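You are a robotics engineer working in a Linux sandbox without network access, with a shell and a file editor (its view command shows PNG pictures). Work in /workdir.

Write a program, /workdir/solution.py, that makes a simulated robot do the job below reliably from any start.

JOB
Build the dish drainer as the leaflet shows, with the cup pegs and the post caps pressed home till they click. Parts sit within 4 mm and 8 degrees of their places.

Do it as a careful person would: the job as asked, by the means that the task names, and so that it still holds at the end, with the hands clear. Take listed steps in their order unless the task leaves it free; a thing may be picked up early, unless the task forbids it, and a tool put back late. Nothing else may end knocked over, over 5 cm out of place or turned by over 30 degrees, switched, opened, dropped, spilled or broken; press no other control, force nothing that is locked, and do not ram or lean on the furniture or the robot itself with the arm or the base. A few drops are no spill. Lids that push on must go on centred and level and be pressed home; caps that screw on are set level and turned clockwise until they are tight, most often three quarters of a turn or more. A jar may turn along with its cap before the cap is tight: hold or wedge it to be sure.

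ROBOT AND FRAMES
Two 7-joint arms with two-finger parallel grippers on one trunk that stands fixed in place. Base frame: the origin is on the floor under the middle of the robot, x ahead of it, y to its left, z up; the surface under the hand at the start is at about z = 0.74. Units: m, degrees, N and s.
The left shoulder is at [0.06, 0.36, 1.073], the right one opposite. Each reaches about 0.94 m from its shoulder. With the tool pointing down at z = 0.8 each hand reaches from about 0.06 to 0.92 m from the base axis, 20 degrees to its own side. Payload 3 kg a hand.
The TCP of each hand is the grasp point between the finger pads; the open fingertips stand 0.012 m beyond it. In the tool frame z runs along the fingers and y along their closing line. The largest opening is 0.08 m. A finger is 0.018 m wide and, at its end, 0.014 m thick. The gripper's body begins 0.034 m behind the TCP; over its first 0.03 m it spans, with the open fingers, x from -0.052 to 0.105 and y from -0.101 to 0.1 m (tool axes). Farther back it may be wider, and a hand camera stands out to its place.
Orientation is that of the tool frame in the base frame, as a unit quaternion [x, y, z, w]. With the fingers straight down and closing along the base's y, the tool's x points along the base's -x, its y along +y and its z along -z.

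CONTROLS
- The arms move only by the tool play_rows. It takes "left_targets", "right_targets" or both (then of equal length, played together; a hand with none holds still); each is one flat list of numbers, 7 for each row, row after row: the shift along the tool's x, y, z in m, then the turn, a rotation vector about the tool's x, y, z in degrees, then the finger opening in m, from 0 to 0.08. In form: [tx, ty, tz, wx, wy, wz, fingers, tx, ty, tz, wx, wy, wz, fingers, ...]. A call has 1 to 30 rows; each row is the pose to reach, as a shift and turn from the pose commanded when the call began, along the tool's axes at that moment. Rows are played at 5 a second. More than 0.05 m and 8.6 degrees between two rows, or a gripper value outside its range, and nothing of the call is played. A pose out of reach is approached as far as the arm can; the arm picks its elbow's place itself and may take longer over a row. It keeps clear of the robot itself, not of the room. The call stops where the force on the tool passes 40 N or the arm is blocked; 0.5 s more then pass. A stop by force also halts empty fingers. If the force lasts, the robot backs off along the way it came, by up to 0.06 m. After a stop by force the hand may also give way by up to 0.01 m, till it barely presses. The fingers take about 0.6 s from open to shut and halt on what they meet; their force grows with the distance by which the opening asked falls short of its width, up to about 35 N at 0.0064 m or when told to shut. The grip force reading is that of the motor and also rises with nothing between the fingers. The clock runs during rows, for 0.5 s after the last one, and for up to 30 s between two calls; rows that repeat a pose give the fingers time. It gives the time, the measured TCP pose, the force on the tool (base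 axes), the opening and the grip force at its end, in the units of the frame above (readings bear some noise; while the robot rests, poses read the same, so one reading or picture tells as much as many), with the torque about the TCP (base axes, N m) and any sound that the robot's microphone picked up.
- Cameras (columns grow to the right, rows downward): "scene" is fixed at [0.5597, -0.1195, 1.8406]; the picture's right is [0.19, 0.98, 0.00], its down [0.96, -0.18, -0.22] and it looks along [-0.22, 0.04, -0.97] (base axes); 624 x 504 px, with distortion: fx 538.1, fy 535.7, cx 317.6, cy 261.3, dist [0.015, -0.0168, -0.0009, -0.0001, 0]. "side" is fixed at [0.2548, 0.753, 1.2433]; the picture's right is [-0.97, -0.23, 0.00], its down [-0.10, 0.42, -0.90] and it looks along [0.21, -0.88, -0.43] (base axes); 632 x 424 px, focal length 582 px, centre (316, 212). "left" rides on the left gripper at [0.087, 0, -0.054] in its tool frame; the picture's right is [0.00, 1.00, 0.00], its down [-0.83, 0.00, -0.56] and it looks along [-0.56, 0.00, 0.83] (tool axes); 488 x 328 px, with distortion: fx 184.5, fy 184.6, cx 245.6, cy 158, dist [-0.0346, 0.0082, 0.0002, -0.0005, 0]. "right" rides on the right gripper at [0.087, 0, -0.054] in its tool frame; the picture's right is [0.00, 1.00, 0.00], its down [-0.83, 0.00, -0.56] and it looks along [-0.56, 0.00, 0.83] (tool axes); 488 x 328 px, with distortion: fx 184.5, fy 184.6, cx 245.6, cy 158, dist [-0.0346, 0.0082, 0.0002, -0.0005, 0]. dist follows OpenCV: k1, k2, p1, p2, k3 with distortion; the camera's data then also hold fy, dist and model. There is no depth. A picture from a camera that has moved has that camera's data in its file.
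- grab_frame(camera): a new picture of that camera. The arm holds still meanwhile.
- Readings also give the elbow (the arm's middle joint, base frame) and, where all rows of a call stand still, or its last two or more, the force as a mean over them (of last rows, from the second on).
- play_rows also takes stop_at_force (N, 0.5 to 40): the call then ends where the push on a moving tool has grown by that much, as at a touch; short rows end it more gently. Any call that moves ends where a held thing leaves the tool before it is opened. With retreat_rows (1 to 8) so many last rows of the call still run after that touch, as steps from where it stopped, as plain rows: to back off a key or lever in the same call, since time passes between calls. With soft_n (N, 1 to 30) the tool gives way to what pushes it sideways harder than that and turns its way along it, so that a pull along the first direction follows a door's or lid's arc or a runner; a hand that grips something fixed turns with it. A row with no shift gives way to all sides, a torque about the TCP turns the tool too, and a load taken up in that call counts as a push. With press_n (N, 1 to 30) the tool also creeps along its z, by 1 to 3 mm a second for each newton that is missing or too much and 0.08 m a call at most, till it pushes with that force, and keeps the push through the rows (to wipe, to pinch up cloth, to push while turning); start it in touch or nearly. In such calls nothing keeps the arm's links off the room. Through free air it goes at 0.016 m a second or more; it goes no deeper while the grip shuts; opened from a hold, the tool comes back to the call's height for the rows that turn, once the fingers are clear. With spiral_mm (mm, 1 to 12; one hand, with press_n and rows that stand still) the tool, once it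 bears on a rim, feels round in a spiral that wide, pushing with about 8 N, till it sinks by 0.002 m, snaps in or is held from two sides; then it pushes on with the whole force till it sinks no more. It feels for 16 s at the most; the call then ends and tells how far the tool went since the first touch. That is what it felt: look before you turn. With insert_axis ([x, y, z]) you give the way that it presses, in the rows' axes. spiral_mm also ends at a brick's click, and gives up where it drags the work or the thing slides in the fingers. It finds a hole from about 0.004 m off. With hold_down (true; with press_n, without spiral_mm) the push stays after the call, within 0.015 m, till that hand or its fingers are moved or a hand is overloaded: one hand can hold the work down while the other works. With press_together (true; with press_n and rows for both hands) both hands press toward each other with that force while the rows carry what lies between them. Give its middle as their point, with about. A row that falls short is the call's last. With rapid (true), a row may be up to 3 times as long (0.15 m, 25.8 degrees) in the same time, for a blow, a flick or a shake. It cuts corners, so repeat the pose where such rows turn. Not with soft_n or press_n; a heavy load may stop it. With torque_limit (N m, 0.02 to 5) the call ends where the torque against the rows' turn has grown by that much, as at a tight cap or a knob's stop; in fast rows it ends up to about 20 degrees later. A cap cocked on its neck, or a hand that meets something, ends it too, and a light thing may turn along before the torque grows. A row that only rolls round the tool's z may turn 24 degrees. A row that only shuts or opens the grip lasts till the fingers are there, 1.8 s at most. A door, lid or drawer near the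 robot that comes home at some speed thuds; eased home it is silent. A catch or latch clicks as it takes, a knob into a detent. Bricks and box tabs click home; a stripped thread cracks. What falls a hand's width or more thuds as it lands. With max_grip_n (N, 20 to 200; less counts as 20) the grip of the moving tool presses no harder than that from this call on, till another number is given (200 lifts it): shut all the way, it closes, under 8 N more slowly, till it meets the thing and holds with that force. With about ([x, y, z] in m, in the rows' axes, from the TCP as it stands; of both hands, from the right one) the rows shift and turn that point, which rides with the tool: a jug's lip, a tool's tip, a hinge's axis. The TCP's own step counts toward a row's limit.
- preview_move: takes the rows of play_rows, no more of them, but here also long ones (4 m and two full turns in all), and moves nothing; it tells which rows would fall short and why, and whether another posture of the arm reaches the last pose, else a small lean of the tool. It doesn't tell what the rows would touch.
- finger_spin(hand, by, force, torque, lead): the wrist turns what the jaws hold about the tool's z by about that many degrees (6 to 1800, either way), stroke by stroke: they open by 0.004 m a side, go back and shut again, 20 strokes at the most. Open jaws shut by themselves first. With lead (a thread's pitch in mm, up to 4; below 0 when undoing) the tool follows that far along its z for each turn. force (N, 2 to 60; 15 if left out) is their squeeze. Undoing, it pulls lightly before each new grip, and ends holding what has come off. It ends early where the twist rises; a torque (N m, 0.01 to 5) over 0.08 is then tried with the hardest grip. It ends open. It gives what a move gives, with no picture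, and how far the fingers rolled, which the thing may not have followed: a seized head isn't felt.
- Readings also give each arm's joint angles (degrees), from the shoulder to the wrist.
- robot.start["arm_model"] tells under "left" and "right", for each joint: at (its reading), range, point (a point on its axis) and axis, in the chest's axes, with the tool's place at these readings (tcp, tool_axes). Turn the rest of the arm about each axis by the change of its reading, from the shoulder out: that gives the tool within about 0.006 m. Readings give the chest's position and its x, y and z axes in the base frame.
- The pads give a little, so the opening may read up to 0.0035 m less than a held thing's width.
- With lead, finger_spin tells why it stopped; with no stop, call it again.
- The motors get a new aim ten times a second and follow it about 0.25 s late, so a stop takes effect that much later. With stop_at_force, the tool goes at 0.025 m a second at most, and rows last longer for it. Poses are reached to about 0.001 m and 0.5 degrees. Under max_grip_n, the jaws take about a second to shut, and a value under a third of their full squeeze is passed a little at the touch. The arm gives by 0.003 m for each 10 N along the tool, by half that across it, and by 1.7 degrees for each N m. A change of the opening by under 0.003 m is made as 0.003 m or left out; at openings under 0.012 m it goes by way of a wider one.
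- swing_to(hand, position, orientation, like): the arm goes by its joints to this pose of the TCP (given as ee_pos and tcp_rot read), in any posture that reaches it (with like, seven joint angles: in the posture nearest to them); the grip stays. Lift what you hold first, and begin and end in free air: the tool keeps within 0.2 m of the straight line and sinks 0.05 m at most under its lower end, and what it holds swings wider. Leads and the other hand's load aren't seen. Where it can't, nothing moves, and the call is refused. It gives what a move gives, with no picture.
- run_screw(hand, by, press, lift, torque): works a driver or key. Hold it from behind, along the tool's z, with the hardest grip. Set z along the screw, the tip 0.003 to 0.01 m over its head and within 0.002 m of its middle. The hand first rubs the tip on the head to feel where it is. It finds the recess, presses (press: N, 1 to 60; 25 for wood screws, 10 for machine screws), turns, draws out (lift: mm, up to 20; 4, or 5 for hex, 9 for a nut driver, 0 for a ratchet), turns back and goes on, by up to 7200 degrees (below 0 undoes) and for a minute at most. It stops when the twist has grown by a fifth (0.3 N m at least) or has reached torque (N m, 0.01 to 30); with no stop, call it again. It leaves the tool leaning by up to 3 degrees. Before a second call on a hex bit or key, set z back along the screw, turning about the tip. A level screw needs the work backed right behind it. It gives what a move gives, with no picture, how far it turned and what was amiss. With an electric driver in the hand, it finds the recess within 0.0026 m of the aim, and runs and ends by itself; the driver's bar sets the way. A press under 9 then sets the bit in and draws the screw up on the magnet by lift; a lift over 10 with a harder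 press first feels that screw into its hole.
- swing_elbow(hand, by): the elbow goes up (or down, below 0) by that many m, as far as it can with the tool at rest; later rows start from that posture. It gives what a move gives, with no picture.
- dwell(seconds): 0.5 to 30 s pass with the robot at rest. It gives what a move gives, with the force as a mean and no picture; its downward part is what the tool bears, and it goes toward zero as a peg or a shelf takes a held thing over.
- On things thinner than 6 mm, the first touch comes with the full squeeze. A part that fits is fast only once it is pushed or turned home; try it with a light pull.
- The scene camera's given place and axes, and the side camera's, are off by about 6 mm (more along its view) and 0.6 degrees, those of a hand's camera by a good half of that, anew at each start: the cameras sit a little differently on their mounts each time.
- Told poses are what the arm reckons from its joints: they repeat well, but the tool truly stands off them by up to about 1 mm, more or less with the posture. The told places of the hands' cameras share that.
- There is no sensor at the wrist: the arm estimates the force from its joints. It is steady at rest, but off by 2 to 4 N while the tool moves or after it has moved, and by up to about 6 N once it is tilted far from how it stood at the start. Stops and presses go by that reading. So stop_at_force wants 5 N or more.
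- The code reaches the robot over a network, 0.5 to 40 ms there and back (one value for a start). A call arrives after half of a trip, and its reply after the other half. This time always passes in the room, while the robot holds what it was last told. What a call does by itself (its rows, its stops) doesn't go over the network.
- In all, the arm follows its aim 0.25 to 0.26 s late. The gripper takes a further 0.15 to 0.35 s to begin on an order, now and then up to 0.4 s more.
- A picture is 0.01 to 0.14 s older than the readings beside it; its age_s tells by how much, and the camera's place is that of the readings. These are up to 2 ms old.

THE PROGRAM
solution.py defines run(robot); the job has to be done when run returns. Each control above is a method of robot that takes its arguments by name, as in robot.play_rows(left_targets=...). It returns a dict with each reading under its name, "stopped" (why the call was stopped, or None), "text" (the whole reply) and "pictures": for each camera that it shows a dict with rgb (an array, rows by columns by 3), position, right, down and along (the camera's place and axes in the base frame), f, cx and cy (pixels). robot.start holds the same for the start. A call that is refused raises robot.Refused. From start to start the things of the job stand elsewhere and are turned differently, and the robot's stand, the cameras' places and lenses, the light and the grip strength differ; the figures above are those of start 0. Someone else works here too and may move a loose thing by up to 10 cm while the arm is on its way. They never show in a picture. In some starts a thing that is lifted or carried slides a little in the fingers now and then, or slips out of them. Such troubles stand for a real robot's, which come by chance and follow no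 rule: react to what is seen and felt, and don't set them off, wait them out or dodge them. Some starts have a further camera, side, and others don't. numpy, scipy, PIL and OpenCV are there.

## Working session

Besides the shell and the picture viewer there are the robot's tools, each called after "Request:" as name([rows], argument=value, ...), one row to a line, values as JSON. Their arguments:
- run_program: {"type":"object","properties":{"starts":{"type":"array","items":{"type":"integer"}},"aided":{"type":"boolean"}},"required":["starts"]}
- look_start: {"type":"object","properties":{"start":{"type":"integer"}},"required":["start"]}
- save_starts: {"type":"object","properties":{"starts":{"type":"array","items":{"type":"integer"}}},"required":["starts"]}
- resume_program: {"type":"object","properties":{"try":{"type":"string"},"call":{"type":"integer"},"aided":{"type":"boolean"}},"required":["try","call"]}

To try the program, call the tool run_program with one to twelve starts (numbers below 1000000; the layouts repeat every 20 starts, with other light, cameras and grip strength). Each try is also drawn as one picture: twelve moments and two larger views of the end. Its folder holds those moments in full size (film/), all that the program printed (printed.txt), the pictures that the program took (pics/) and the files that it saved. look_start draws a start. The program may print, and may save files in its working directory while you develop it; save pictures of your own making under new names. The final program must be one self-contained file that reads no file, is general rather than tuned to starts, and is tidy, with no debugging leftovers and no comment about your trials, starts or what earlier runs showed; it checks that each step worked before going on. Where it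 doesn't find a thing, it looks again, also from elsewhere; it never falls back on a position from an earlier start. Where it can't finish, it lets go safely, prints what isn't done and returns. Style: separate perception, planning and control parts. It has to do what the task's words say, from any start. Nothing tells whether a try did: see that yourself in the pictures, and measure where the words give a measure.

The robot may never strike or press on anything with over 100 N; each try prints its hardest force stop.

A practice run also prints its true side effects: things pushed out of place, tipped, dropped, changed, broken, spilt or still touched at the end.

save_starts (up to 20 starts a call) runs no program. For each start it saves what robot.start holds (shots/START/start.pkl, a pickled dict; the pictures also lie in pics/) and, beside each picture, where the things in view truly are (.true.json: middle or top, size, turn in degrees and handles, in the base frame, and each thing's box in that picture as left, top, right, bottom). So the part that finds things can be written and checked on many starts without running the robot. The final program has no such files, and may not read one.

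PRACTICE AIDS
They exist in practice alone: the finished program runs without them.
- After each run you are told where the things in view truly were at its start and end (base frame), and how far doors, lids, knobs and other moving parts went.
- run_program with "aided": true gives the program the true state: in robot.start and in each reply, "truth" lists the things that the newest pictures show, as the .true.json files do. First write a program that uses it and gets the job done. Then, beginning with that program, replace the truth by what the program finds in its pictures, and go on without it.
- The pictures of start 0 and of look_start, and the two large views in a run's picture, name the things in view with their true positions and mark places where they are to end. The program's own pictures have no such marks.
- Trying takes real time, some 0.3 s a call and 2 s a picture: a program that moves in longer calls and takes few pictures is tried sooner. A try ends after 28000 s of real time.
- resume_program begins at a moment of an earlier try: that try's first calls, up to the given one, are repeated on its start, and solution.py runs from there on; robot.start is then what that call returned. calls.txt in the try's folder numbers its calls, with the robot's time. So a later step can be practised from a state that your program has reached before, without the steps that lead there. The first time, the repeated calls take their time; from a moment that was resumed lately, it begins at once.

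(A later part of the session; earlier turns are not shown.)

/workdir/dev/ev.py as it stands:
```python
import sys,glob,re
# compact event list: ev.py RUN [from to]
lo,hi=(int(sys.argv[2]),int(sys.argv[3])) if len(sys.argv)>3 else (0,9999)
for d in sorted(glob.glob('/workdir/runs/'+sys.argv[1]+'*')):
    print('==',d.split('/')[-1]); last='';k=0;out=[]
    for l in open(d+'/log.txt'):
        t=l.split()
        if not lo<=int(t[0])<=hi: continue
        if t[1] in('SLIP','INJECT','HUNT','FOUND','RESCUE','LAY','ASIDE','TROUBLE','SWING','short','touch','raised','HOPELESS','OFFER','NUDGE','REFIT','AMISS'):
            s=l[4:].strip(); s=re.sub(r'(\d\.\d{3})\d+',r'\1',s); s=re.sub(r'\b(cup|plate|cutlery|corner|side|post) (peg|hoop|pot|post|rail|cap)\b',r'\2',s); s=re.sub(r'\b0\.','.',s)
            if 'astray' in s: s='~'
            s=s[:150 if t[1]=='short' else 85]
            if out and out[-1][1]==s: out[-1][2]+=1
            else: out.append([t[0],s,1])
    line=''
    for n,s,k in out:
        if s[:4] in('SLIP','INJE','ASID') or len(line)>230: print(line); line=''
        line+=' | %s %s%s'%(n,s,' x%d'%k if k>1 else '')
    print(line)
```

```bash
cd /workdir/dev; sed -n 1,290p p6*.py
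```

```text
# ---------------------------------------------------------------------------
# The job
# ---------------------------------------------------------------------------

MOST_STEPS = 90


class Job:
    def __init__(self, robot):
        self.robot, self.world = robot, None
        self.arms = {side: Arm(robot, side) for side in SIDES}
        self.barred, self.missed = [], []

    # -- getting about

    def park(self, arm):
        """Bring a hand out of the way; a level one first goes forward, round its own shoulder."""
        goal, sign = parking(arm.side), SIDES[arm.side]
        if apart(arm.tool, goal) < 0.02 and not arm.twisted:
            return
        if tilt(arm.aim @ DOWN) > 70:
            self.hover(arm, shifted(arm.aim, 0.08, 0.1 * sign))
            self.travel(arm, aimed(0.5, 0.4 * sign, 1.08, -60 * sign))
        if not self.travel(arm, goal) or arm.twisted:
            arm.move(at_height(arm.aim, max(arm.aim[2, 3], goal[2, 3])))
            arm.swing_to_parking()
        arm.raise_elbow()

    def travel(self, arm, goal):
        """Up, across and down to the goal; a load is carried round the tall things."""
        corners = [arm.aim[:2, 3], goal[:2, 3]]
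        if arm.load and arm.load.shape not in (HOOP, RAIL):
            corners = plan_route(self.world, arm.side, arm.aim, goal)
        angles = np.linspace(tool_angles(arm.side, arm.aim), tool_angles(arm.side, goal), len(corners))
        height = max(arm.aim[2, 3], goal[2, 3])
        way = [aimed(*corner, height, *angle) for corner, angle in zip(corners, angles)]
        if self.world:
            height = max(height, cruising_height(self.world, arm.path(*way), arm.load))
        if arm.load: note('  route', np.array(corners).ravel(), round(height, 3))  # DEBUG
        way = [within_reach(arm.side, at_height(tool, height), 0.012) for tool in way]
        if arm.move(*way, goal) or arm.stopped:
            return not arm.stopped
        arm.raise_elbow()
        return arm.move(way[-1], goal)

    def hover(self, arm, goal):
        """Travel to the goal, or to as far over it as the things under it ask."""
        return self.travel(arm, over_all(self.world, goal, arm.load))

    def take_over(self, side):
        """The arm of this side, with the other one out of its way."""
        for arm in self.arms.values():
            if arm.side != side or arm.twisted:
                self.park(arm)
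        self.arms[side].raise_elbow()
        return self.arms[side]

    def view_from(self, arm, *place):
        return self.view_at(arm, over_all(self.world, viewpoint(arm.side, *place)))

    def view_at(self, arm, tool):
        goal = within_reach(arm.side, tool)
        if not self.travel(arm, goal) and apart(arm.tool, goal) > 0.05:
            self.park(arm)
            self.travel(arm, goal)
        return arm.look()

    def scene_view(self):
        for arm in self.arms.values():
            self.park(arm)
        reply = self.robot.grab_frame(camera="scene")
        keep(reply, "scene", None)  # DEBUG
        return View(reply["pictures"]["scene"], links=[link for arm in self.arms.values() for link in arm.links()])

    # -- finding things

    def locate_base(self, scene):
        """The base's rough pose, from the scene camera or else from the hands."""
        base = find_base(scene)
        for side, y in (("right", -0.15), ("left", 0.05), ("right", -0.4), ("left", 0.3)):
            if base is None:
                base = find_base(self.view_from(self.take_over(side), 0.48, y, 0.41, 0, 20))
        if base is None:
            raise Trouble("the drainer's base was not found")
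        return at_height(upright(base), TABLE)

    def calibrate(self, arm, base):
        """Find the camera's seat from views of the base; gives these views and the base's pose."""
        sign = SIDES[arm.side]
        for shift in (0, 0.02, -0.02):
            x, y = base[0, 3], base[1, 3] + shift
            views = [self.view_from(arm, x - 0.05, y + 0.03 * sign, 0.40, 0, 25)]
            found = find_base(views[0])
            if found is not None:
                base = at_height(upright(found), TABLE)
            x, y = base[0, 3], base[1, 3] + shift
            views += [self.view_from(arm, x + dx, y + dy * sign, height, yaw * sign) for dx, dy, height, yaw in
                      ((-0.045, -0.07, 0.23, 55), (-0.06, 0.03, 0.17, 0), (-0.07, -0.03, 0.23, 0), (0, 0.09, 0.23, -90))]
            result = calibrate(views, base)
            if result:
                arm.mount = result[0]
                note('calibrated', arm.side, difference(np.eye(4), result[0]), result[1])  # DEBUG
                return views, result[1]
        raise Trouble(f"the {arm.side} hand's camera could not be calibrated")

    def side_views(self, arm, base, places):
        x, y = base[:2, 3]
        return [self.view_from(arm, x + dx, y + dy * SIDES[arm.side], 0.41, 0, pitch) for dx, dy, pitch in places]

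    def survey(self):
        for arm in self.arms.values():
            arm.opening = 0.0
            arm.move(at_height(arm.aim, 1.08))
        scene = self.scene_view()
        base, views = self.locate_base(scene), []
        for side in SIDES:
            arm = self.take_over(side)
            close, base = self.calibrate(arm, base)
            views += close + self.side_views(arm, base, ((-0.04, 0.30, 25), (0.06, 0.47, 5)))
        seen = find_base(scene)
        if seen is not None and apart(seen, base) < 0.03:
            scene.remount(inverse(scene.told) @ base @ inverse(upright(seen)) @ scene.told)
            views.append(scene)
        self.world = World(base)
        self.world.survey(views)
        for support, places in ((0.65, ((-0.12, 0.18, 25), (0.1, 0.28, 15))), (0.58, ((-0.1, 0.5, 25), (0, 0.1, 10)))):
            if self.world.missing():
                for side in SIDES:
                    views += self.side_views(self.take_over(side), base, places)
                self.world.survey(views, support)
        dump('world', self.world)  # DEBUG

    def look_round(self, point, height, spread):
        """Views of a point from several sides, by the arm that is nearer to it."""
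        arm = self.take_over(min(SIDES, key=lambda side: np.linalg.norm((point - shoulder(side))[:2])))
        arm.opening = 0.0
        return [self.view_at(arm, tool) for tool in plan_views(self.world, arm.side, point, height, spread)]

    def examine(self, part):
        """The part as close views show it, or None if they show none."""
        height = part.middle[2] - TABLE + (0.26 if part.shape is RAIL else 0.16)
        views = self.look_round(part.middle, height, 0.12 if part.shape is RAIL else 0.06)
        if self.world.on_base(pose(*part.middle), 0.03):
            self.track_base(views, 0.015, part.solids)
        self.world.refresh(views, part.middle)
        strays = self.world.find_stray(views, part.shape, part.middle, 0.05, 0.006)
        return strays[0] if strays else None

    def hunt(self, shape, point):
        """Search for a part: round a point, then all over the table, and then all again from nearer."""
        world = self.world
        for height, step, area in ((0.33, 0.3, (0.42, 0.5, -0.52, 0.5)), (0.25, 0.22, (0.37, 0.6, -0.6, 0.52))):
            zones = table_grid(step, TABLE, area).reshape(-1, 3)
            zones = sorted(zones[world.on_table(zones)], key=lambda zone: np.linalg.norm(zone - point))
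            for zone in [point, *zones]:
                note('HUNT', shape.name, zone)  # DEBUG
                dump('d%03d' % _N[0], world)  # DEBUG
                views = self.look_round(zone, height, 0.4 * step)
                world.refresh(views, zone)
                for guess in world.find_stray(views, shape, zone, 0.8 * step, 0.02)[:3]:
                    if part := self.examine(guess):
                        note('FOUND', shape.name, part.middle, round(tilt(part.pose)), debug_truth(part))  # DEBUG
                        world.take_in(part)
                        return
        raise Stuck(f"no further {shape.name} was found that the hands can get at")

    def track_base(self, views, radius, carried=()):
        """Refine the base's pose on these views; False if they don't show it where it was."""
        world = self.world
        guess = at_height(world.base, TABLE + 0.0005)
        found = fit(views, BASE, guess, freed(BASE), world.solids() + list(carried), radius)
        note(' base', found)  # DEBUG
        if found.support > 0.55 and found.count > 100:
            world.base = found.pose
        return found.support > 0.55

    def refind_base(self, arm):
        x, y = self.world.base[:2, 3]
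        for dx, dy in ((-0.05, 0), (-0.1, 0.1), (-0.1, -0.1)):
            view = self.view_from(arm, x + dx, y + dy, 0.40, 0, 25)
            base = find_base(view, 0.4)
            if base is not None:
                self.world.base = upright(base)
                if self.track_base([view], 0.008):
                    return
        raise Trouble("the drainer's base is lost")

    # -- taking

    def measure(self, arm, plan, giver):
        """Look at the part from two heights, and end just over it; gives its pose as the hand faces it."""
        part, shape = plan.part, plan.part.shape
        racked = shape in IN_RACK
        model, solids = shape.sunk(0.015) if racked else shape, self.world.solids(part)
        spread, variants = freed(shape) + (0, 0, 0, 2, 0.3, 0) * np.array(racked), leanings(shape)
        place = upright(part.pose) @ pose(yaw=plan.take.turn)
        if giver:
            pads = inverse(place) @ giver.tool
            spread = freed(shape) + (0, 0, 0.002, 3, 3, 0)
            variants = [pads @ pose(pitch=swing) @ inverse(pads) for swing in spaced(-12, 12, 2)]
        top = place[2, 3] + shape.height
        over = at_height(place @ plan.grip, max(top + 0.15, TABLE + 0.21))
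        views = []
        if shape is RAIL or giver:
            aside = place[:3, 1] if shape is RAIL else over[:3, 1]
            self.travel(arm, within_reach(arm.side, shifted(over, *(0.11 * aside))))
            views.append(arm.look())
        if not self.travel(arm, over):
            self.bar(arm, place @ plan.grip)
        views.insert(0, arm.look())
        first = fit(views, model, place, spread, solids, 0.012, variants)
        note(' high', first, difference(upright(first.pose), first.pose)[3:5])  # DEBUG
        if first.support < 0.5:
            self.lose(part)
        if not arm.creep(at_height(gripping(first.pose, plan.grip), top + 0.035)):
            self.bar(arm, place @ plan.grip)
        low = arm.look()
        second = fit([low], model, first.pose, None, solids, 0.003)
        both = fit([low] + views, model, first.pose, spread, solids)
        note(' low', second, both, difference(upright(both.pose), both.pose)[3:5])  # DEBUG
        if min(second.support, both.support) < 0.45:
            self.lose(part)
        part.pose = both.pose @ pose(yaw=-plan.take.turn)
        return both.pose

    def bar(self, arm, tool):
        self.barred.append((arm.side, tool))
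        raise Trouble("the hand did not get to its place")

    def lose(self, part):
        if part not in self.world.loose:
            raise Trouble(f"a {part.shape.name} could not be handed over")
        self.world.loose.remove(part)
        raise Missed(part.shape, part.middle)

    def take(self, arm, plan, giver=None):
        """Grip a standing part and draw it clear of its place, or of the giver's fingers."""
        part, shape = plan.part, plan.part.shape
        arm.opening = plan.take.opening
        place = self.measure(arm, plan, giver)
        goal = gripping(place, plan.grip)
        arm.move(at_height(goal, arm.aim[2, 3]))
        if not arm.close_in(goal, 0.004):
            self.bar(arm, goal)
        if not arm.grip(HANDLING[shape].width):
            self.lose(part)
        if giver:
            giver.release(giver.width + 0.016)
            giver.move(giver.aim @ pose(z=-0.06), step=0.01)
        else:
            self.world.loose.remove(part)
        view = arm.look()
        arm.load = Thing(shape, settled(inverse(view.tool) @ place, plan.grip))
        arm.origin = arm.aim if shape in IN_RACK and not giver else None
        debug_arm_drop(arm, plan.part)  # DEBUG
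        debug_hold(view, shape, arm.load.pose, 'grip')  # DEBUG
        arm.lift(0.03, step=0.015)

    def refit(self, part, views):
        found = fit_fallen(views, part.model, part.pose, self.world.screens(part))
        note(' lying', found, (found.pose - part.pose)[:3, 3] * 1e3, debug_truth(Thing(part.shape, found.pose)))  # DEBUG
        if found.support < 0.4 and found.count > 40:
            self.lose(part)
        part.pose = found.pose
        part.rest_on_table()

    def pick_up(self, arm, grasp):
        """Grip a part that lies anyhow, and lift it clear; should that fail, another grasp is tried next."""
        part, views = grasp.part, []

        def ready(rise=0.0, aside=0.0):
            return shifted(part.pose @ grasp.grip @ pose(0, aside, -0.03), z=rise)

        arm.opening = grasp.opening
        self.barred.append((arm.side, part.pose @ grasp.grip))
        for aside in (0.04, -0.04):
            self.hover(arm, ready(0.1, aside))
            views.append(arm.look())
        self.refit(part, views)
        if not (self.hover(arm, ready(0.1)) and arm.creep(ready())):
            raise Trouble("the hand did not get to its place")
        self.refit(part, [arm.look()] + views)
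        goal = part.pose @ grasp.grip
        arm.move(ready(), step=0.005)
        if not (arm.close_in(goal, 0.0025) and arm.grip(grasp.width)):
            arm.move(ready(), step=0.005)
            self.lose(part)
        self.world.loose.remove(part)
```

```bash
cd /workdir/dev; sed -n 291,560p p6*.py
```

```text
        arm.load = Thing(part.shape, inverse(arm.tool) @ skewing(arm.tool, grasp.skew) @ part.pose)
        arm.look()  # DEBUG
        if not arm.move(shifted(arm.aim, z=0.05), step=0.005, stop_at_force=12):
            arm.move(goal, step=0.005, stop_at_force=7)
            arm.release(grasp.opening)
            raise Missed(part.shape, part.middle)

    def check_hold(self, arm, view):
        """The held part's pose in the tool frame, as it is now."""
        shape, held = arm.load.shape, arm.load.pose
        handling = HANDLING[shape]
        debug_hold(view, shape, held, 'hold')  # DEBUG
        if shape is POST and arm.width < handling.width - 0.005:
            found = fit_held(view, shape, held, 0.015, 0.036)
        elif handling.swing or handling.slide:
            found = fit_held(view, shape, held, -0.003, handling.slide)
        else:
            return held
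        note('   hold', round(arm.width, 4), difference(held @ pose(z=handling.height), found.pose @ pose(z=handling.height)) * [1e3, 1e3, 1e3, 1, 1, 1], round(found.support, 2))  # DEBUG
        return found.pose if found.support > 0.45 else held

    # -- putting

    def line_up(self, arm, plan, index):
        """Bring the held part to just over its place; gives the tool's pose that would seat it."""
        shape, world = plan.part.shape, self.world
        entry, held, views = HANDLING[shape].entry, arm.load.pose, []

        def goal(rise):
            return shifted(world.slot(shape, index) @ pose(yaw=plan.put.turn) @ inverse(held), z=rise)

        if not self.travel(arm, at_height(goal(0), max(goal(0.08)[2, 3], TABLE + 0.23))):
            self.bar(arm, goal(0))
        for radius in (0.008, 0):
            views.insert(0, arm.look())
            held = self.check_hold(arm, views[0])
            if shape is not RAIL and not self.track_base(views, radius, Thing(shape, arm.tool @ held).solids):
                self.refind_base(arm)
                return None
            arm.creep(goal(entry + 0.02) if radius else at_height(goal(0), arm.aim[2, 3]))
        return goal(0)

    def seat(self, arm, plan, index, feel):
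        """Try once to bring the held part home."""
        shape = plan.part.shape
        handling, clicks = HANDLING[shape], arm.clicks
        seated = self.line_up(arm, plan, index)
        if seated is None:
            return False
        home = seated[2, 3]
        arm.push(home - 0.012, 10 if handling.margin else 20)
        if feel and arm.tool[2, 3] > home + handling.entry / 2:
            arm.feel_round()
            arm.push(home - 0.012, 10 if handling.margin else 20)
        note(' seated', round((arm.tool[2, 3] - home) * 1e3, 1), arm.clicks - clicks, (arm.tool[:2, 3] - seated[:2, 3]) * 1e3)  # DEBUG
        if handling.margin is None:
            if arm.clicks == clicks and arm.tool[2, 3] < home + handling.entry / 2:
                if apart(arm.tool, seated) < 0.003:
                    arm.push(home - 0.02, 33)
                if arm.clicks == clicks and arm.tool[2, 3] < home + 0.001:
                    arm.origin = None
                    raise Trouble(f"a {shape.name} has turned in the fingers")
            return arm.clicks > clicks
        view = arm.look()
        error = difference(self.world.slot(shape, index) @ pose(yaw=plan.put.turn),
                           view.tool @ self.check_hold(arm, view))
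        note(' error', error * [1e3, 1e3, 1e3, 1, 1, 1])  # DEBUG
        return error[2] < handling.margin and np.linalg.norm(error[:2]) < 0.005

    def put(self, arm, plan, index):
        shape = plan.part.shape
        for attempt in range(4):
            if self.seat(arm, plan, index, attempt > 0):
                arm.release(plan.put.opening)
                arm.lift(shape.height - HANDLING[shape].height + 0.04)
                self.inspect(arm, shape, index)
                self.barred.clear()
                return
            arm.lift(0.04, step=0.01)
        raise Trouble(f"a {shape.name} does not go home")

    def inspect(self, arm, shape, index):
        """Measure how the fitted part sits, against the base in the same pictures."""
        world, solids = self.world, self.world.solids()
        views = [arm.look()]
        arm.lift(0.09)
        views.append(arm.look())
        if shape is not RAIL:
            self.track_base(views, 0)
        slot = world.slot(shape, index)
        model = shape.sunk(0.019) if shape in IN_RACK else shape
        found = fit(views, model, slot, SEATED, solids, 0.002, leanings(shape), 0.01)
        error = difference(slot @ pose(z=shape.height / 2), found.pose @ pose(z=shape.height / 2))  # DEBUG
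        note(' check', found, error * [1e3, 1e3, 1e3, 1, 1, 1])  # DEBUG
        if HANDLING[shape].margin and not (found.support > 0.45 and sits_at(shape, found.pose, slot)):
            raise Missed(shape, slot[:3, 3])
        world.fitted(shape, index, found.pose)

    def set_down(self, arm, goal, opening, into_holes):
        """Lower the load till it rests, let go and rise clear of it."""
        height, rest = arm.load.shape.height, goal[2, 3]
        there = self.hover(arm, shifted(goal, z=0.1)) and arm.creep(shifted(goal, z=0.03))
        if there:
            arm.push(rest - 0.002, 6)
            if into_holes and arm.tool[2, 3] > rest + 0.006:
                arm.feel_round()
                arm.push(rest - 0.002, 6)
        if not there or arm.tool[2, 3] > rest + (0.006 if into_holes else 0.03):
            arm.origin = None
            self.bar(arm, goal)
        arm.release(opening)
        arm.look()  # DEBUG
        arm.lift(height + 0.03, step=0.015)

    def lay_down(self, arm):
        """Let go of the load in its rack or else at a free place, where it is to be looked for again."""
        load, goal = arm.load, arm.origin
        if goal is None:
            goal = plan_laying_down(self.world, arm.side, load, arm.width, self.barred)
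        if goal is None:
            raise Trouble(f"there is no room to lay a {load.shape.name} down")
        note('LAY', load.shape.name, goal, tool_angles(arm.side, goal), round(tilt(goal @ load.pose)))  # DEBUG
        self.set_down(arm, goal, arm.width + 0.016, goal is arm.origin)
        self.missed.append((load.shape, carry(goal, load.middle)))

    # -- the steps

    def set_aside(self, plan, place):
        note('ASIDE', plan.part.shape.name, 0, plan.side, plan.part.pose, place, plan.take, plan.put)  # DEBUG
        arm, part = self.take_over(plan.side), plan.part
        if part.seat in self.world.built:
            del self.world.built[part.seat]
            self.world.loose.append(part)
        self.take(arm, plan)
        goal = place @ pose(yaw=plan.put.turn) @ inverse(arm.load.pose)
        self.set_down(arm, goal, plan.put.opening, part.shape in IN_RACK)
        self.world.loose.append(Thing(part.shape, place))

    def check_base(self, arm):
        x, y = self.world.base[:2, 3]
        if not self.track_base([self.view_from(arm, x - 0.05, y + dy, 0.27) for dy in (-0.06, 0.06)], 0.008):
            self.refind_base(arm)

    def install(self, plan, index):
        note('INSTALL', plan.part.shape.name, index, plan.side, round(plan.cost, 1), plan.part.pose, 'lean', round(tool_angles('left', plan.grip)[1]), plan.take, plan.put)  # DEBUG
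        arm = self.take_over(plan.side)
        if plan.part.shape is RAIL:
            self.check_base(arm)
        self.take(arm, plan)
        self.put(arm, plan, index)

    def hand_over(self, giver, index):
        """Hold the load upright for the other hand, which takes it from above and fits it."""
        world, shape, taker = self.world, giver.load.shape, self.arms[OTHER[giver.side]]
        goal = offer(giver.side, inverse(giver.load.pose))
        self.hover(giver, aimed(0.38, 0.08 * SIDES[giver.side], goal[2, 3], tool_angles(giver.side, goal)[0]))
        giver.raise_elbow()
        if not self.hover(giver, goal):
            raise Trouble(f"a {shape.name} could not be handed over")
        note('OFFER', giver.side, np.round(giver.joints))  # DEBUG
        world.hands = [Thing(hand_shape(giver.width, 0.008), giver.tool)]
        part = Thing(shape, giver.tool @ giver.load.pose)
        plan = plan_move(world, [part], world.slot(shape, index), self.barred, [taker.side])
        if plan is None:
            raise Trouble(f"a {shape.name} could not be handed over")
        note('INSTALL', shape.name, index, plan.side, round(plan.cost, 1), plan.part.pose, 'lean', round(tool_angles('left', plan.grip)[1]), plan.take, plan.put)  # DEBUG
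        if shape is RAIL:
            self.check_base(taker)
        self.take(taker, plan, giver)
        world.hands = []
        taker.lift(0.05)
        self.park(giver)
        self.put(taker, plan, index)

    def retrieve(self, part, index):
        """Get at a part that lies badly, and fit it if its place is given; or clear the way for that."""
        target = None if index is None else self.world.slot(part.shape, index)
        grasp, move = plan_retrieval(self.world, part, target, self.barred)
        if grasp is None and self.barred:
            self.barred.clear()
            return
        if grasp is None:
            part.hopeless = True
            note('HOPELESS', part.shape.name, part.middle)  # DEBUG
            raise Missed(part.shape, part.middle)
        note('RESCUE', part.shape.name, index, grasp.side, round(grasp.cost, 1), grasp.handed, 'skew', grasp.skew, [b.shape.name for b in grasp.blockers], grasp.grip[:3, 3] * 1e3, tool_angles(grasp.side, part.pose @ grasp.grip), grasp.opening)  # DEBUG
        if move:
            part.trapped = True
            self.set_aside(*move)
            return
        arm = self.take_over(grasp.side)
        self.pick_up(arm, grasp)
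        if grasp.handed:
            self.hand_over(arm, index)
        else:
            self.lay_down(arm)

    def step(self, shape):
        """Do the next thing toward fitting a part of this shape."""
        world = self.world
        index, parts = world.open_slots(shape)[0], world.parts(shape)
        target = world.slot(shape, index)
        if self.missed:
            self.hunt(*self.missed.pop())
        elif strays := world.strays(shape):
            self.retrieve(strays[0], index if strays[0].shape is shape else None)
        elif not parts:
            self.hunt(shape, world.base[:3, 3])
        elif move := plan_clearing(world):
            self.set_aside(*move)
        elif plan := plan_move(world, parts, target, self.barred):
            self.install(plan, index)
        elif move := plan_relay(world, parts[0], target):
            self.set_aside(*move)
        else:
            self.retrieve(parts[0], index)

    def withdraw(self):
        """Bring both hands clear, and empty; a hand without a load goes first."""
        for arm in sorted(self.arms.values(), key=lambda arm: (arm.load is not None, tilt(arm.aim @ DOWN))):
            for _ in range(4):
                try:
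                    if arm.load:
                        self.lay_down(arm)
                    self.park(arm)
                    break
                except Trouble as trouble:
                    self.record(trouble)
            if self.world:
                self.world.hands = []

    def record(self, trouble):
        note('TROUBLE', trouble)  # DEBUG
        if isinstance(trouble, Missed):
            self.missed.append((trouble.shape, trouble.point))

    def undone(self):
        """How many parts of each shape are still to be fitted, in the leaflet's order."""
        counts = {shape: len(self.world.open_slots(shape) if self.world else ON_BASE[shape]) for shape in ORDER}
        return {shape: count for shape, count in counts.items() if count}

    def build(self):
        self.survey()
        for _ in range(MOST_STEPS):
            if not self.undone():
                return
            try:
                self.step(next(iter(self.undone())))
            except Trouble as trouble:
                self.record(trouble)
                self.withdraw()
        raise Stuck("too many steps went wrong")


def run(robot):
    job = Job(robot)
    try:
        job.build()
    except (Trouble, Stuck) as reason:
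        print(f"Gave up: {reason}.")
        print("Not fitted:", ", ".join(f"{count} x {shape.name}" for shape, count in job.undone().items()))
    job.withdraw()
```

```bash
cd /workdir; ls; ls runs | tail -20; du -sh runs; df -h . | tail -1; ls runs/025_start16 | grep -v '^[vhd][0-9]' ; cat dev/e.sh; cat dev/lib.py; cat dev/sub.py; cat dev/t30.py; cat dev/t24.py
```

```text
dev
pics
runs
shots
solution.py
start0
truth.py
022_start8
023_start13
023_start15
023_start17
023_start18
023_start19
023_start8
023_start9
024_start0
024_start12
024_start14
024_start2
024_start4
024_start7
025_start1
025_start11
025_start14
025_start16
025_start5
025_start9
4.8G	runs
/dev/vda        252G  6.3G   75G   8% /
calls.txt
film
film.png
log.txt
pics
printed.txt
solution.py
world.pkl
python3 /workdir/dev/ev.py "$@" | sed 's/| [0-9]* raised[^|]*//g; s/| [0-9]* ~ //g; s/| [0-9]* HUNT [a-z]* \[[^|]*/H/g; s/ \+/ /g'
import pickle,glob,sys,time
exec(''.join(open(f).read() for f in sorted(glob.glob('/workdir/dev/p[0-9]_*.py'))))
_OFFLINE=True
from mont import mont
np.set_printoptions(precision=4,suppress=True,linewidth=200)
SH={s.name:s for s in ORDER}
def ld(f):
    p=pickle.load(open(f,'rb'))
    if isinstance(p,dict) and 'png' in p: p['rgb']=cv2.imdecode(p['png'],1)
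    return p
def lv(f,mount=None):
    p=ld(f); return View(p,p.get('mount',np.eye(4)) if mount is None else mount,p.get('w'))
def lw(f):
    d=ld(f); w=World(d['base']); w.racks=[Thing(RACK,p) for p in d['racks']]; w.loose=[Thing(SH[n],p) for n,p in d['loose']]
    w.built={(SH[n],i):ON_BASE[SH[n]][i] for n,i in d["built"]}; w.holes={SH[n]:h for n,h in d.get('holes',{}).items()} or {k:[r.pose@p for kk in ks for p in IN_RACK[kk]] for r,ks in zip(w.racks,((HOOP,),(PEG,POST))) for k in ks}; w.table=d['table']; w.bench=d.get('bench',w.table); w.clutter=d['clutter']; w.leaflet=d.get('leaflet',w.leaflet); return w
def draw(view,items,sc=2,solids=(),crop=None):
    im=cv2.resize(np.clip(view.rgb,0,255).astype(np.uint8)[:,:,::-1],None,fx=sc,fy=sc,interpolation=cv2.INTER_CUBIC)
    cov=view.cover(solids)
    for sh,pl in items:
        e,px,n=view.visible_edges(sh,pl,cov)
        if len(px)==0: continue
        off,cl=trace(view,px,n,e.cue,1.25)
        for p,o,c in zip(px,off,cl):
            q=(p+.5)*sc-.5
            cv2.circle(im,(int(round(q[0]*8)),int(round(q[1]*8))),8 if sc>2 else 4,(0,255,0) if c and abs(o)<.8 else (0,0,255),-1,cv2.LINE_AA,3)
    if crop: im=im[crop[2]*sc:crop[3]*sc,crop[0]*sc:crop[1]*sc]
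    return im
def xy(T): return '(%.4f %.4f %.4f %.1f)'%(*T[:3,3],heading(T))
def sub(f,a,b,n=1):
    f='/workdir/dev/'+f
    s=open(f).read(); assert s.count(a)>=1,(f,a); assert n==0 or s.count(a)==n,(f,a,s.count(a)); open(f,'w').write(s.replace(a,b))
from lib import *
from scipy.optimize import minimize
def load(d):
    vs=[lv(f'/workdir/runs/{d}/v{i:03d}.pkl',ld(f'/workdir/runs/{d}/v{8 if i<9 else 15:03d}.pkl')['mount']) for i in range(2,16)]
    w=lw(f'/workdir/runs/{d}/world.pkl'); sc=lv(f'/workdir/runs/{d}/v001.pkl'); seen=find_base(sc)
    if seen is not None: sc.remount(inverse(sc.told) @ w.base @ inverse(upright(seen)) @ sc.told); vs.append(sc)
    return w,vs
def card(W,H,t):
    c=carry(pose(pitch=-t),[[0,-W/2,0],[0,W/2,0],[H,W/2,0],[H,-W/2,0]])
    return Shape('leaflet',[c],[polygon_edge(c,WHITE,.006)],None,360)
if __name__=='__main__':
  ims=[]
  for d in ('024_start14','024_start7','023_start15','024_start12'):
    w,vs=load(d); c=w.clutter; c=c[(c[:,1]<w.base[1,3]+.33)&(c[:,0]>w.base[0,3]+.1)]
    sc=vs[-1]; cov=[v.cover(()) for v in vs]
    best=None
    for t in (35,45,55):
      for W,H in ((.42,.297),(.38,.27),(.34,.26)):
        sh=card(W,H,t)
        g=scan([sc],cov[-1:],sh,[pose(c[:,0].mean()-.1,c[:,1].mean(),TABLE,y) for y in range(-20,21,2)],lattice(spaced(-.06,.06,.004),spaced(-.06,.06,.004),[0]))
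        f=fit([sc],sh,g)
        if best is None or f.support>best[0]: best=(f.support,W,H,t,f.pose)
    print(d,best[:4],xy(best[4]))
    ims.append(draw(sc,[(card(*best[1:4]),best[4])],1))
  cv2.imwrite('/workdir/pics/a.png',np.vstack([np.hstack(ims[:2]),np.hstack(ims[2:])]))
from lib import *
import time
note=lambda *a:None
for d in sorted([x for a in sys.argv[1:] for x in glob.glob('/workdir/runs/'+a)]):
    try: w=lw(d+'/world.pkl')
    except Exception: continue
    if len(w.loose)<20: print(d,len(w.loose))
    old=[lv(f'{d}/v{i:03d}.pkl',ld(f'{d}/v{8 if i<9 else 15:03d}.pkl')['mount']) for i in range(2,16)]
    t0=time.time(); racks=[r.pose for r in w.racks]; loose=w.loose
    w2=World(w.base); pass
    e=0
    w.survey(old); s=''
    for k in range(6):
        m=plan_clearing(w)
        if not m: break
        s+=' %s %s->%s'%(m[0].part.shape.name[5:],np.round(m[0].part.pose[:2,3],3),np.round(m[1][:2,3],3)); w=w.changed([m[0].part],[Thing(m[0].part.shape,m[1])])
    cs=[]
    for sh in ORDER:
        c=[]
        for i in range(len(ON_BASE[sh])):
            p=plan_move(w,w.parts(sh),w.slot(sh,i)); c.append(p.cost if p else np.inf)
            if p: w.loose.remove(p.part)
            w.built[sh,i]=ON_BASE[sh][i]
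        cs.append('%.0f'%max(c))
    print(d[-11:],e,s,cs,'%.0fs'%(time.time()-t0),flush=True)
```

```bash
cd /workdir; grep -h -B6 SLIP runs/0{1[5-9],2*}_start*/log.txt | grep -E 'INSTALL|route|SLIP|heard' | cut -c1-200 | tail -70
```

```text
062 INSTALL cup peg 0 left 1.4 (0.5159 0.2174 0.7440 0.3) lean 0 [1.4 t0 o23] [0.0 t345 o27]
065   route [0.51 0.22 0.39 0.05 0.39 -0.07 0.4 -0.2 0.59 -0.16] 0.97
065    ! left [heard: thud] stopped in row 19 (left hand): the held thing left the tool (0.5634 -0.1653 0.9688 169.2) [1.5 0.6 1.8]
065 SLIP cup peg (0.5634 -0.1653 0.9688 169.2)
029 INSTALL plate hoop 1 right 2.6 (0.5654 -0.3938 0.7440 0.1) lean 0 [0.0 t0 o27] [2.6 t0 o20]
032   route [0.57 -0.39 0.54 0.03] 0.97
032 SLIP plate hoop (0.5551 -0.2424 0.9694 179.7)
064 SLIP side rail (0.2848 -0.0877 0.7851 89.8)
078   route [0.28 -0.09 0.29 -0.09] 0.854
078    ! left [heard: thud] stopped in row 5 (left hand): the held thing left the tool (0.2858 -0.0887 0.8538 89.8) [-1.1 -1.5 -0.3]
078 SLIP side rail (0.2858 -0.0887 0.8538 89.8)
018   route [0.52 -0.45 0.51 -0.05] 0.97
018 SLIP plate hoop (0.5161 -0.2828 0.9699 -105.8)
062   route [0.46 0.22 0.34 0.1 0.34 -0.02 0.34 -0.15 0.45 -0.13] 0.97
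063 SLIP cup peg (0.4499 -0.1291 0.9012 163.4)
116   route [0.63 -0.18 0.43 -0.26 0.4 0.28] 0.923
116    ! right [heard: thud] stopped in row 12 (right hand): the held thing left the tool (0.4329 -0.2566 0.9233 -87.0) [-0.2 0.4 -0.8]
116 SLIP cutlery pot (0.4329 -0.2566 0.9233 -87.0)
145   route [0.54 -0.58 0.43 -0.26 0.42 -0.28] 1.106
145    ! right [heard: thud] stopped in row 17 (right hand): the held thing left the tool (0.4264 -0.2674 1.1073 -172.2) [1.3 -1.1 -0.2]
145 SLIP cutlery pot (0.4264 -0.2674 1.1073 -172.2)
041 INSTALL plate hoop 2 right 2.6 (0.5175 -0.4434 0.7440 0.1) lean 0 [0.0 t0 o27] [2.5 t0 o20]
044 SLIP plate hoop (0.5173 -0.4432 0.8588 180.0)
018   route [0.52 -0.45 0.51 -0.05] 1.05
018    ! right [heard: thud] stopped in row 20 (right hand): the held thing left the tool (0.5144 -0.1987 1.0487 -68.9) [1.5 -0.8 0.7]
018 SLIP plate hoop (0.5144 -0.1987 1.0487 -68.9)
032   route [0.46 -0.33 0.36 0.05] 0.95
032 SLIP plate hoop (0.4505 -0.3043 0.9500 159.7)
104   route [0.54 0.12 0.37 -0.01 0.36 -0.13 0.34 -0.26 0.33 -0.45 0.48 -0.49 0.56 -0.42] 1.005
104 SLIP corner post (0.5210 0.1072 1.0047 -120.5)
198   route [0.36 0.18 0.33 -0.45 0.4 -0.4] 0.97
198    ! right [heard: thud] stopped in row 11 (right hand): the held thing left the tool (0.3468 -0.0619 0.9706 -150.6) [-0.2 0.7 -1.3]
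198 SLIP post cap (0.3468 -0.0619 0.9706 -150.6)
233   route [0.37 -0.01 0.52 -0 0.59 -0.09] 1.036
233    ! left [heard: thud] stopped in row 10 (left hand): the held thing left the tool (0.5107 -0.0064 1.0359 125.6) [-0.1 -0.4 -3.6]
233 SLIP post cap (0.5107 -0.0064 1.0359 125.6)
064   route [0.56 0.23 0.47 0.18 0.46 0.06 0.45 -0.07 0.43 -0.26 0.63 -0.12] 0.97
065    ! left [heard: thud] stopped in row 3 (left hand): the held thing left the tool (0.6300 -0.1168 0.9548 160.0) [0.3 -2.1 1.3]
065 SLIP cup peg (0.6300 -0.1168 0.9548 160.0)
028 SLIP plate hoop (0.5156 -0.3993 0.8607 179.7)
```

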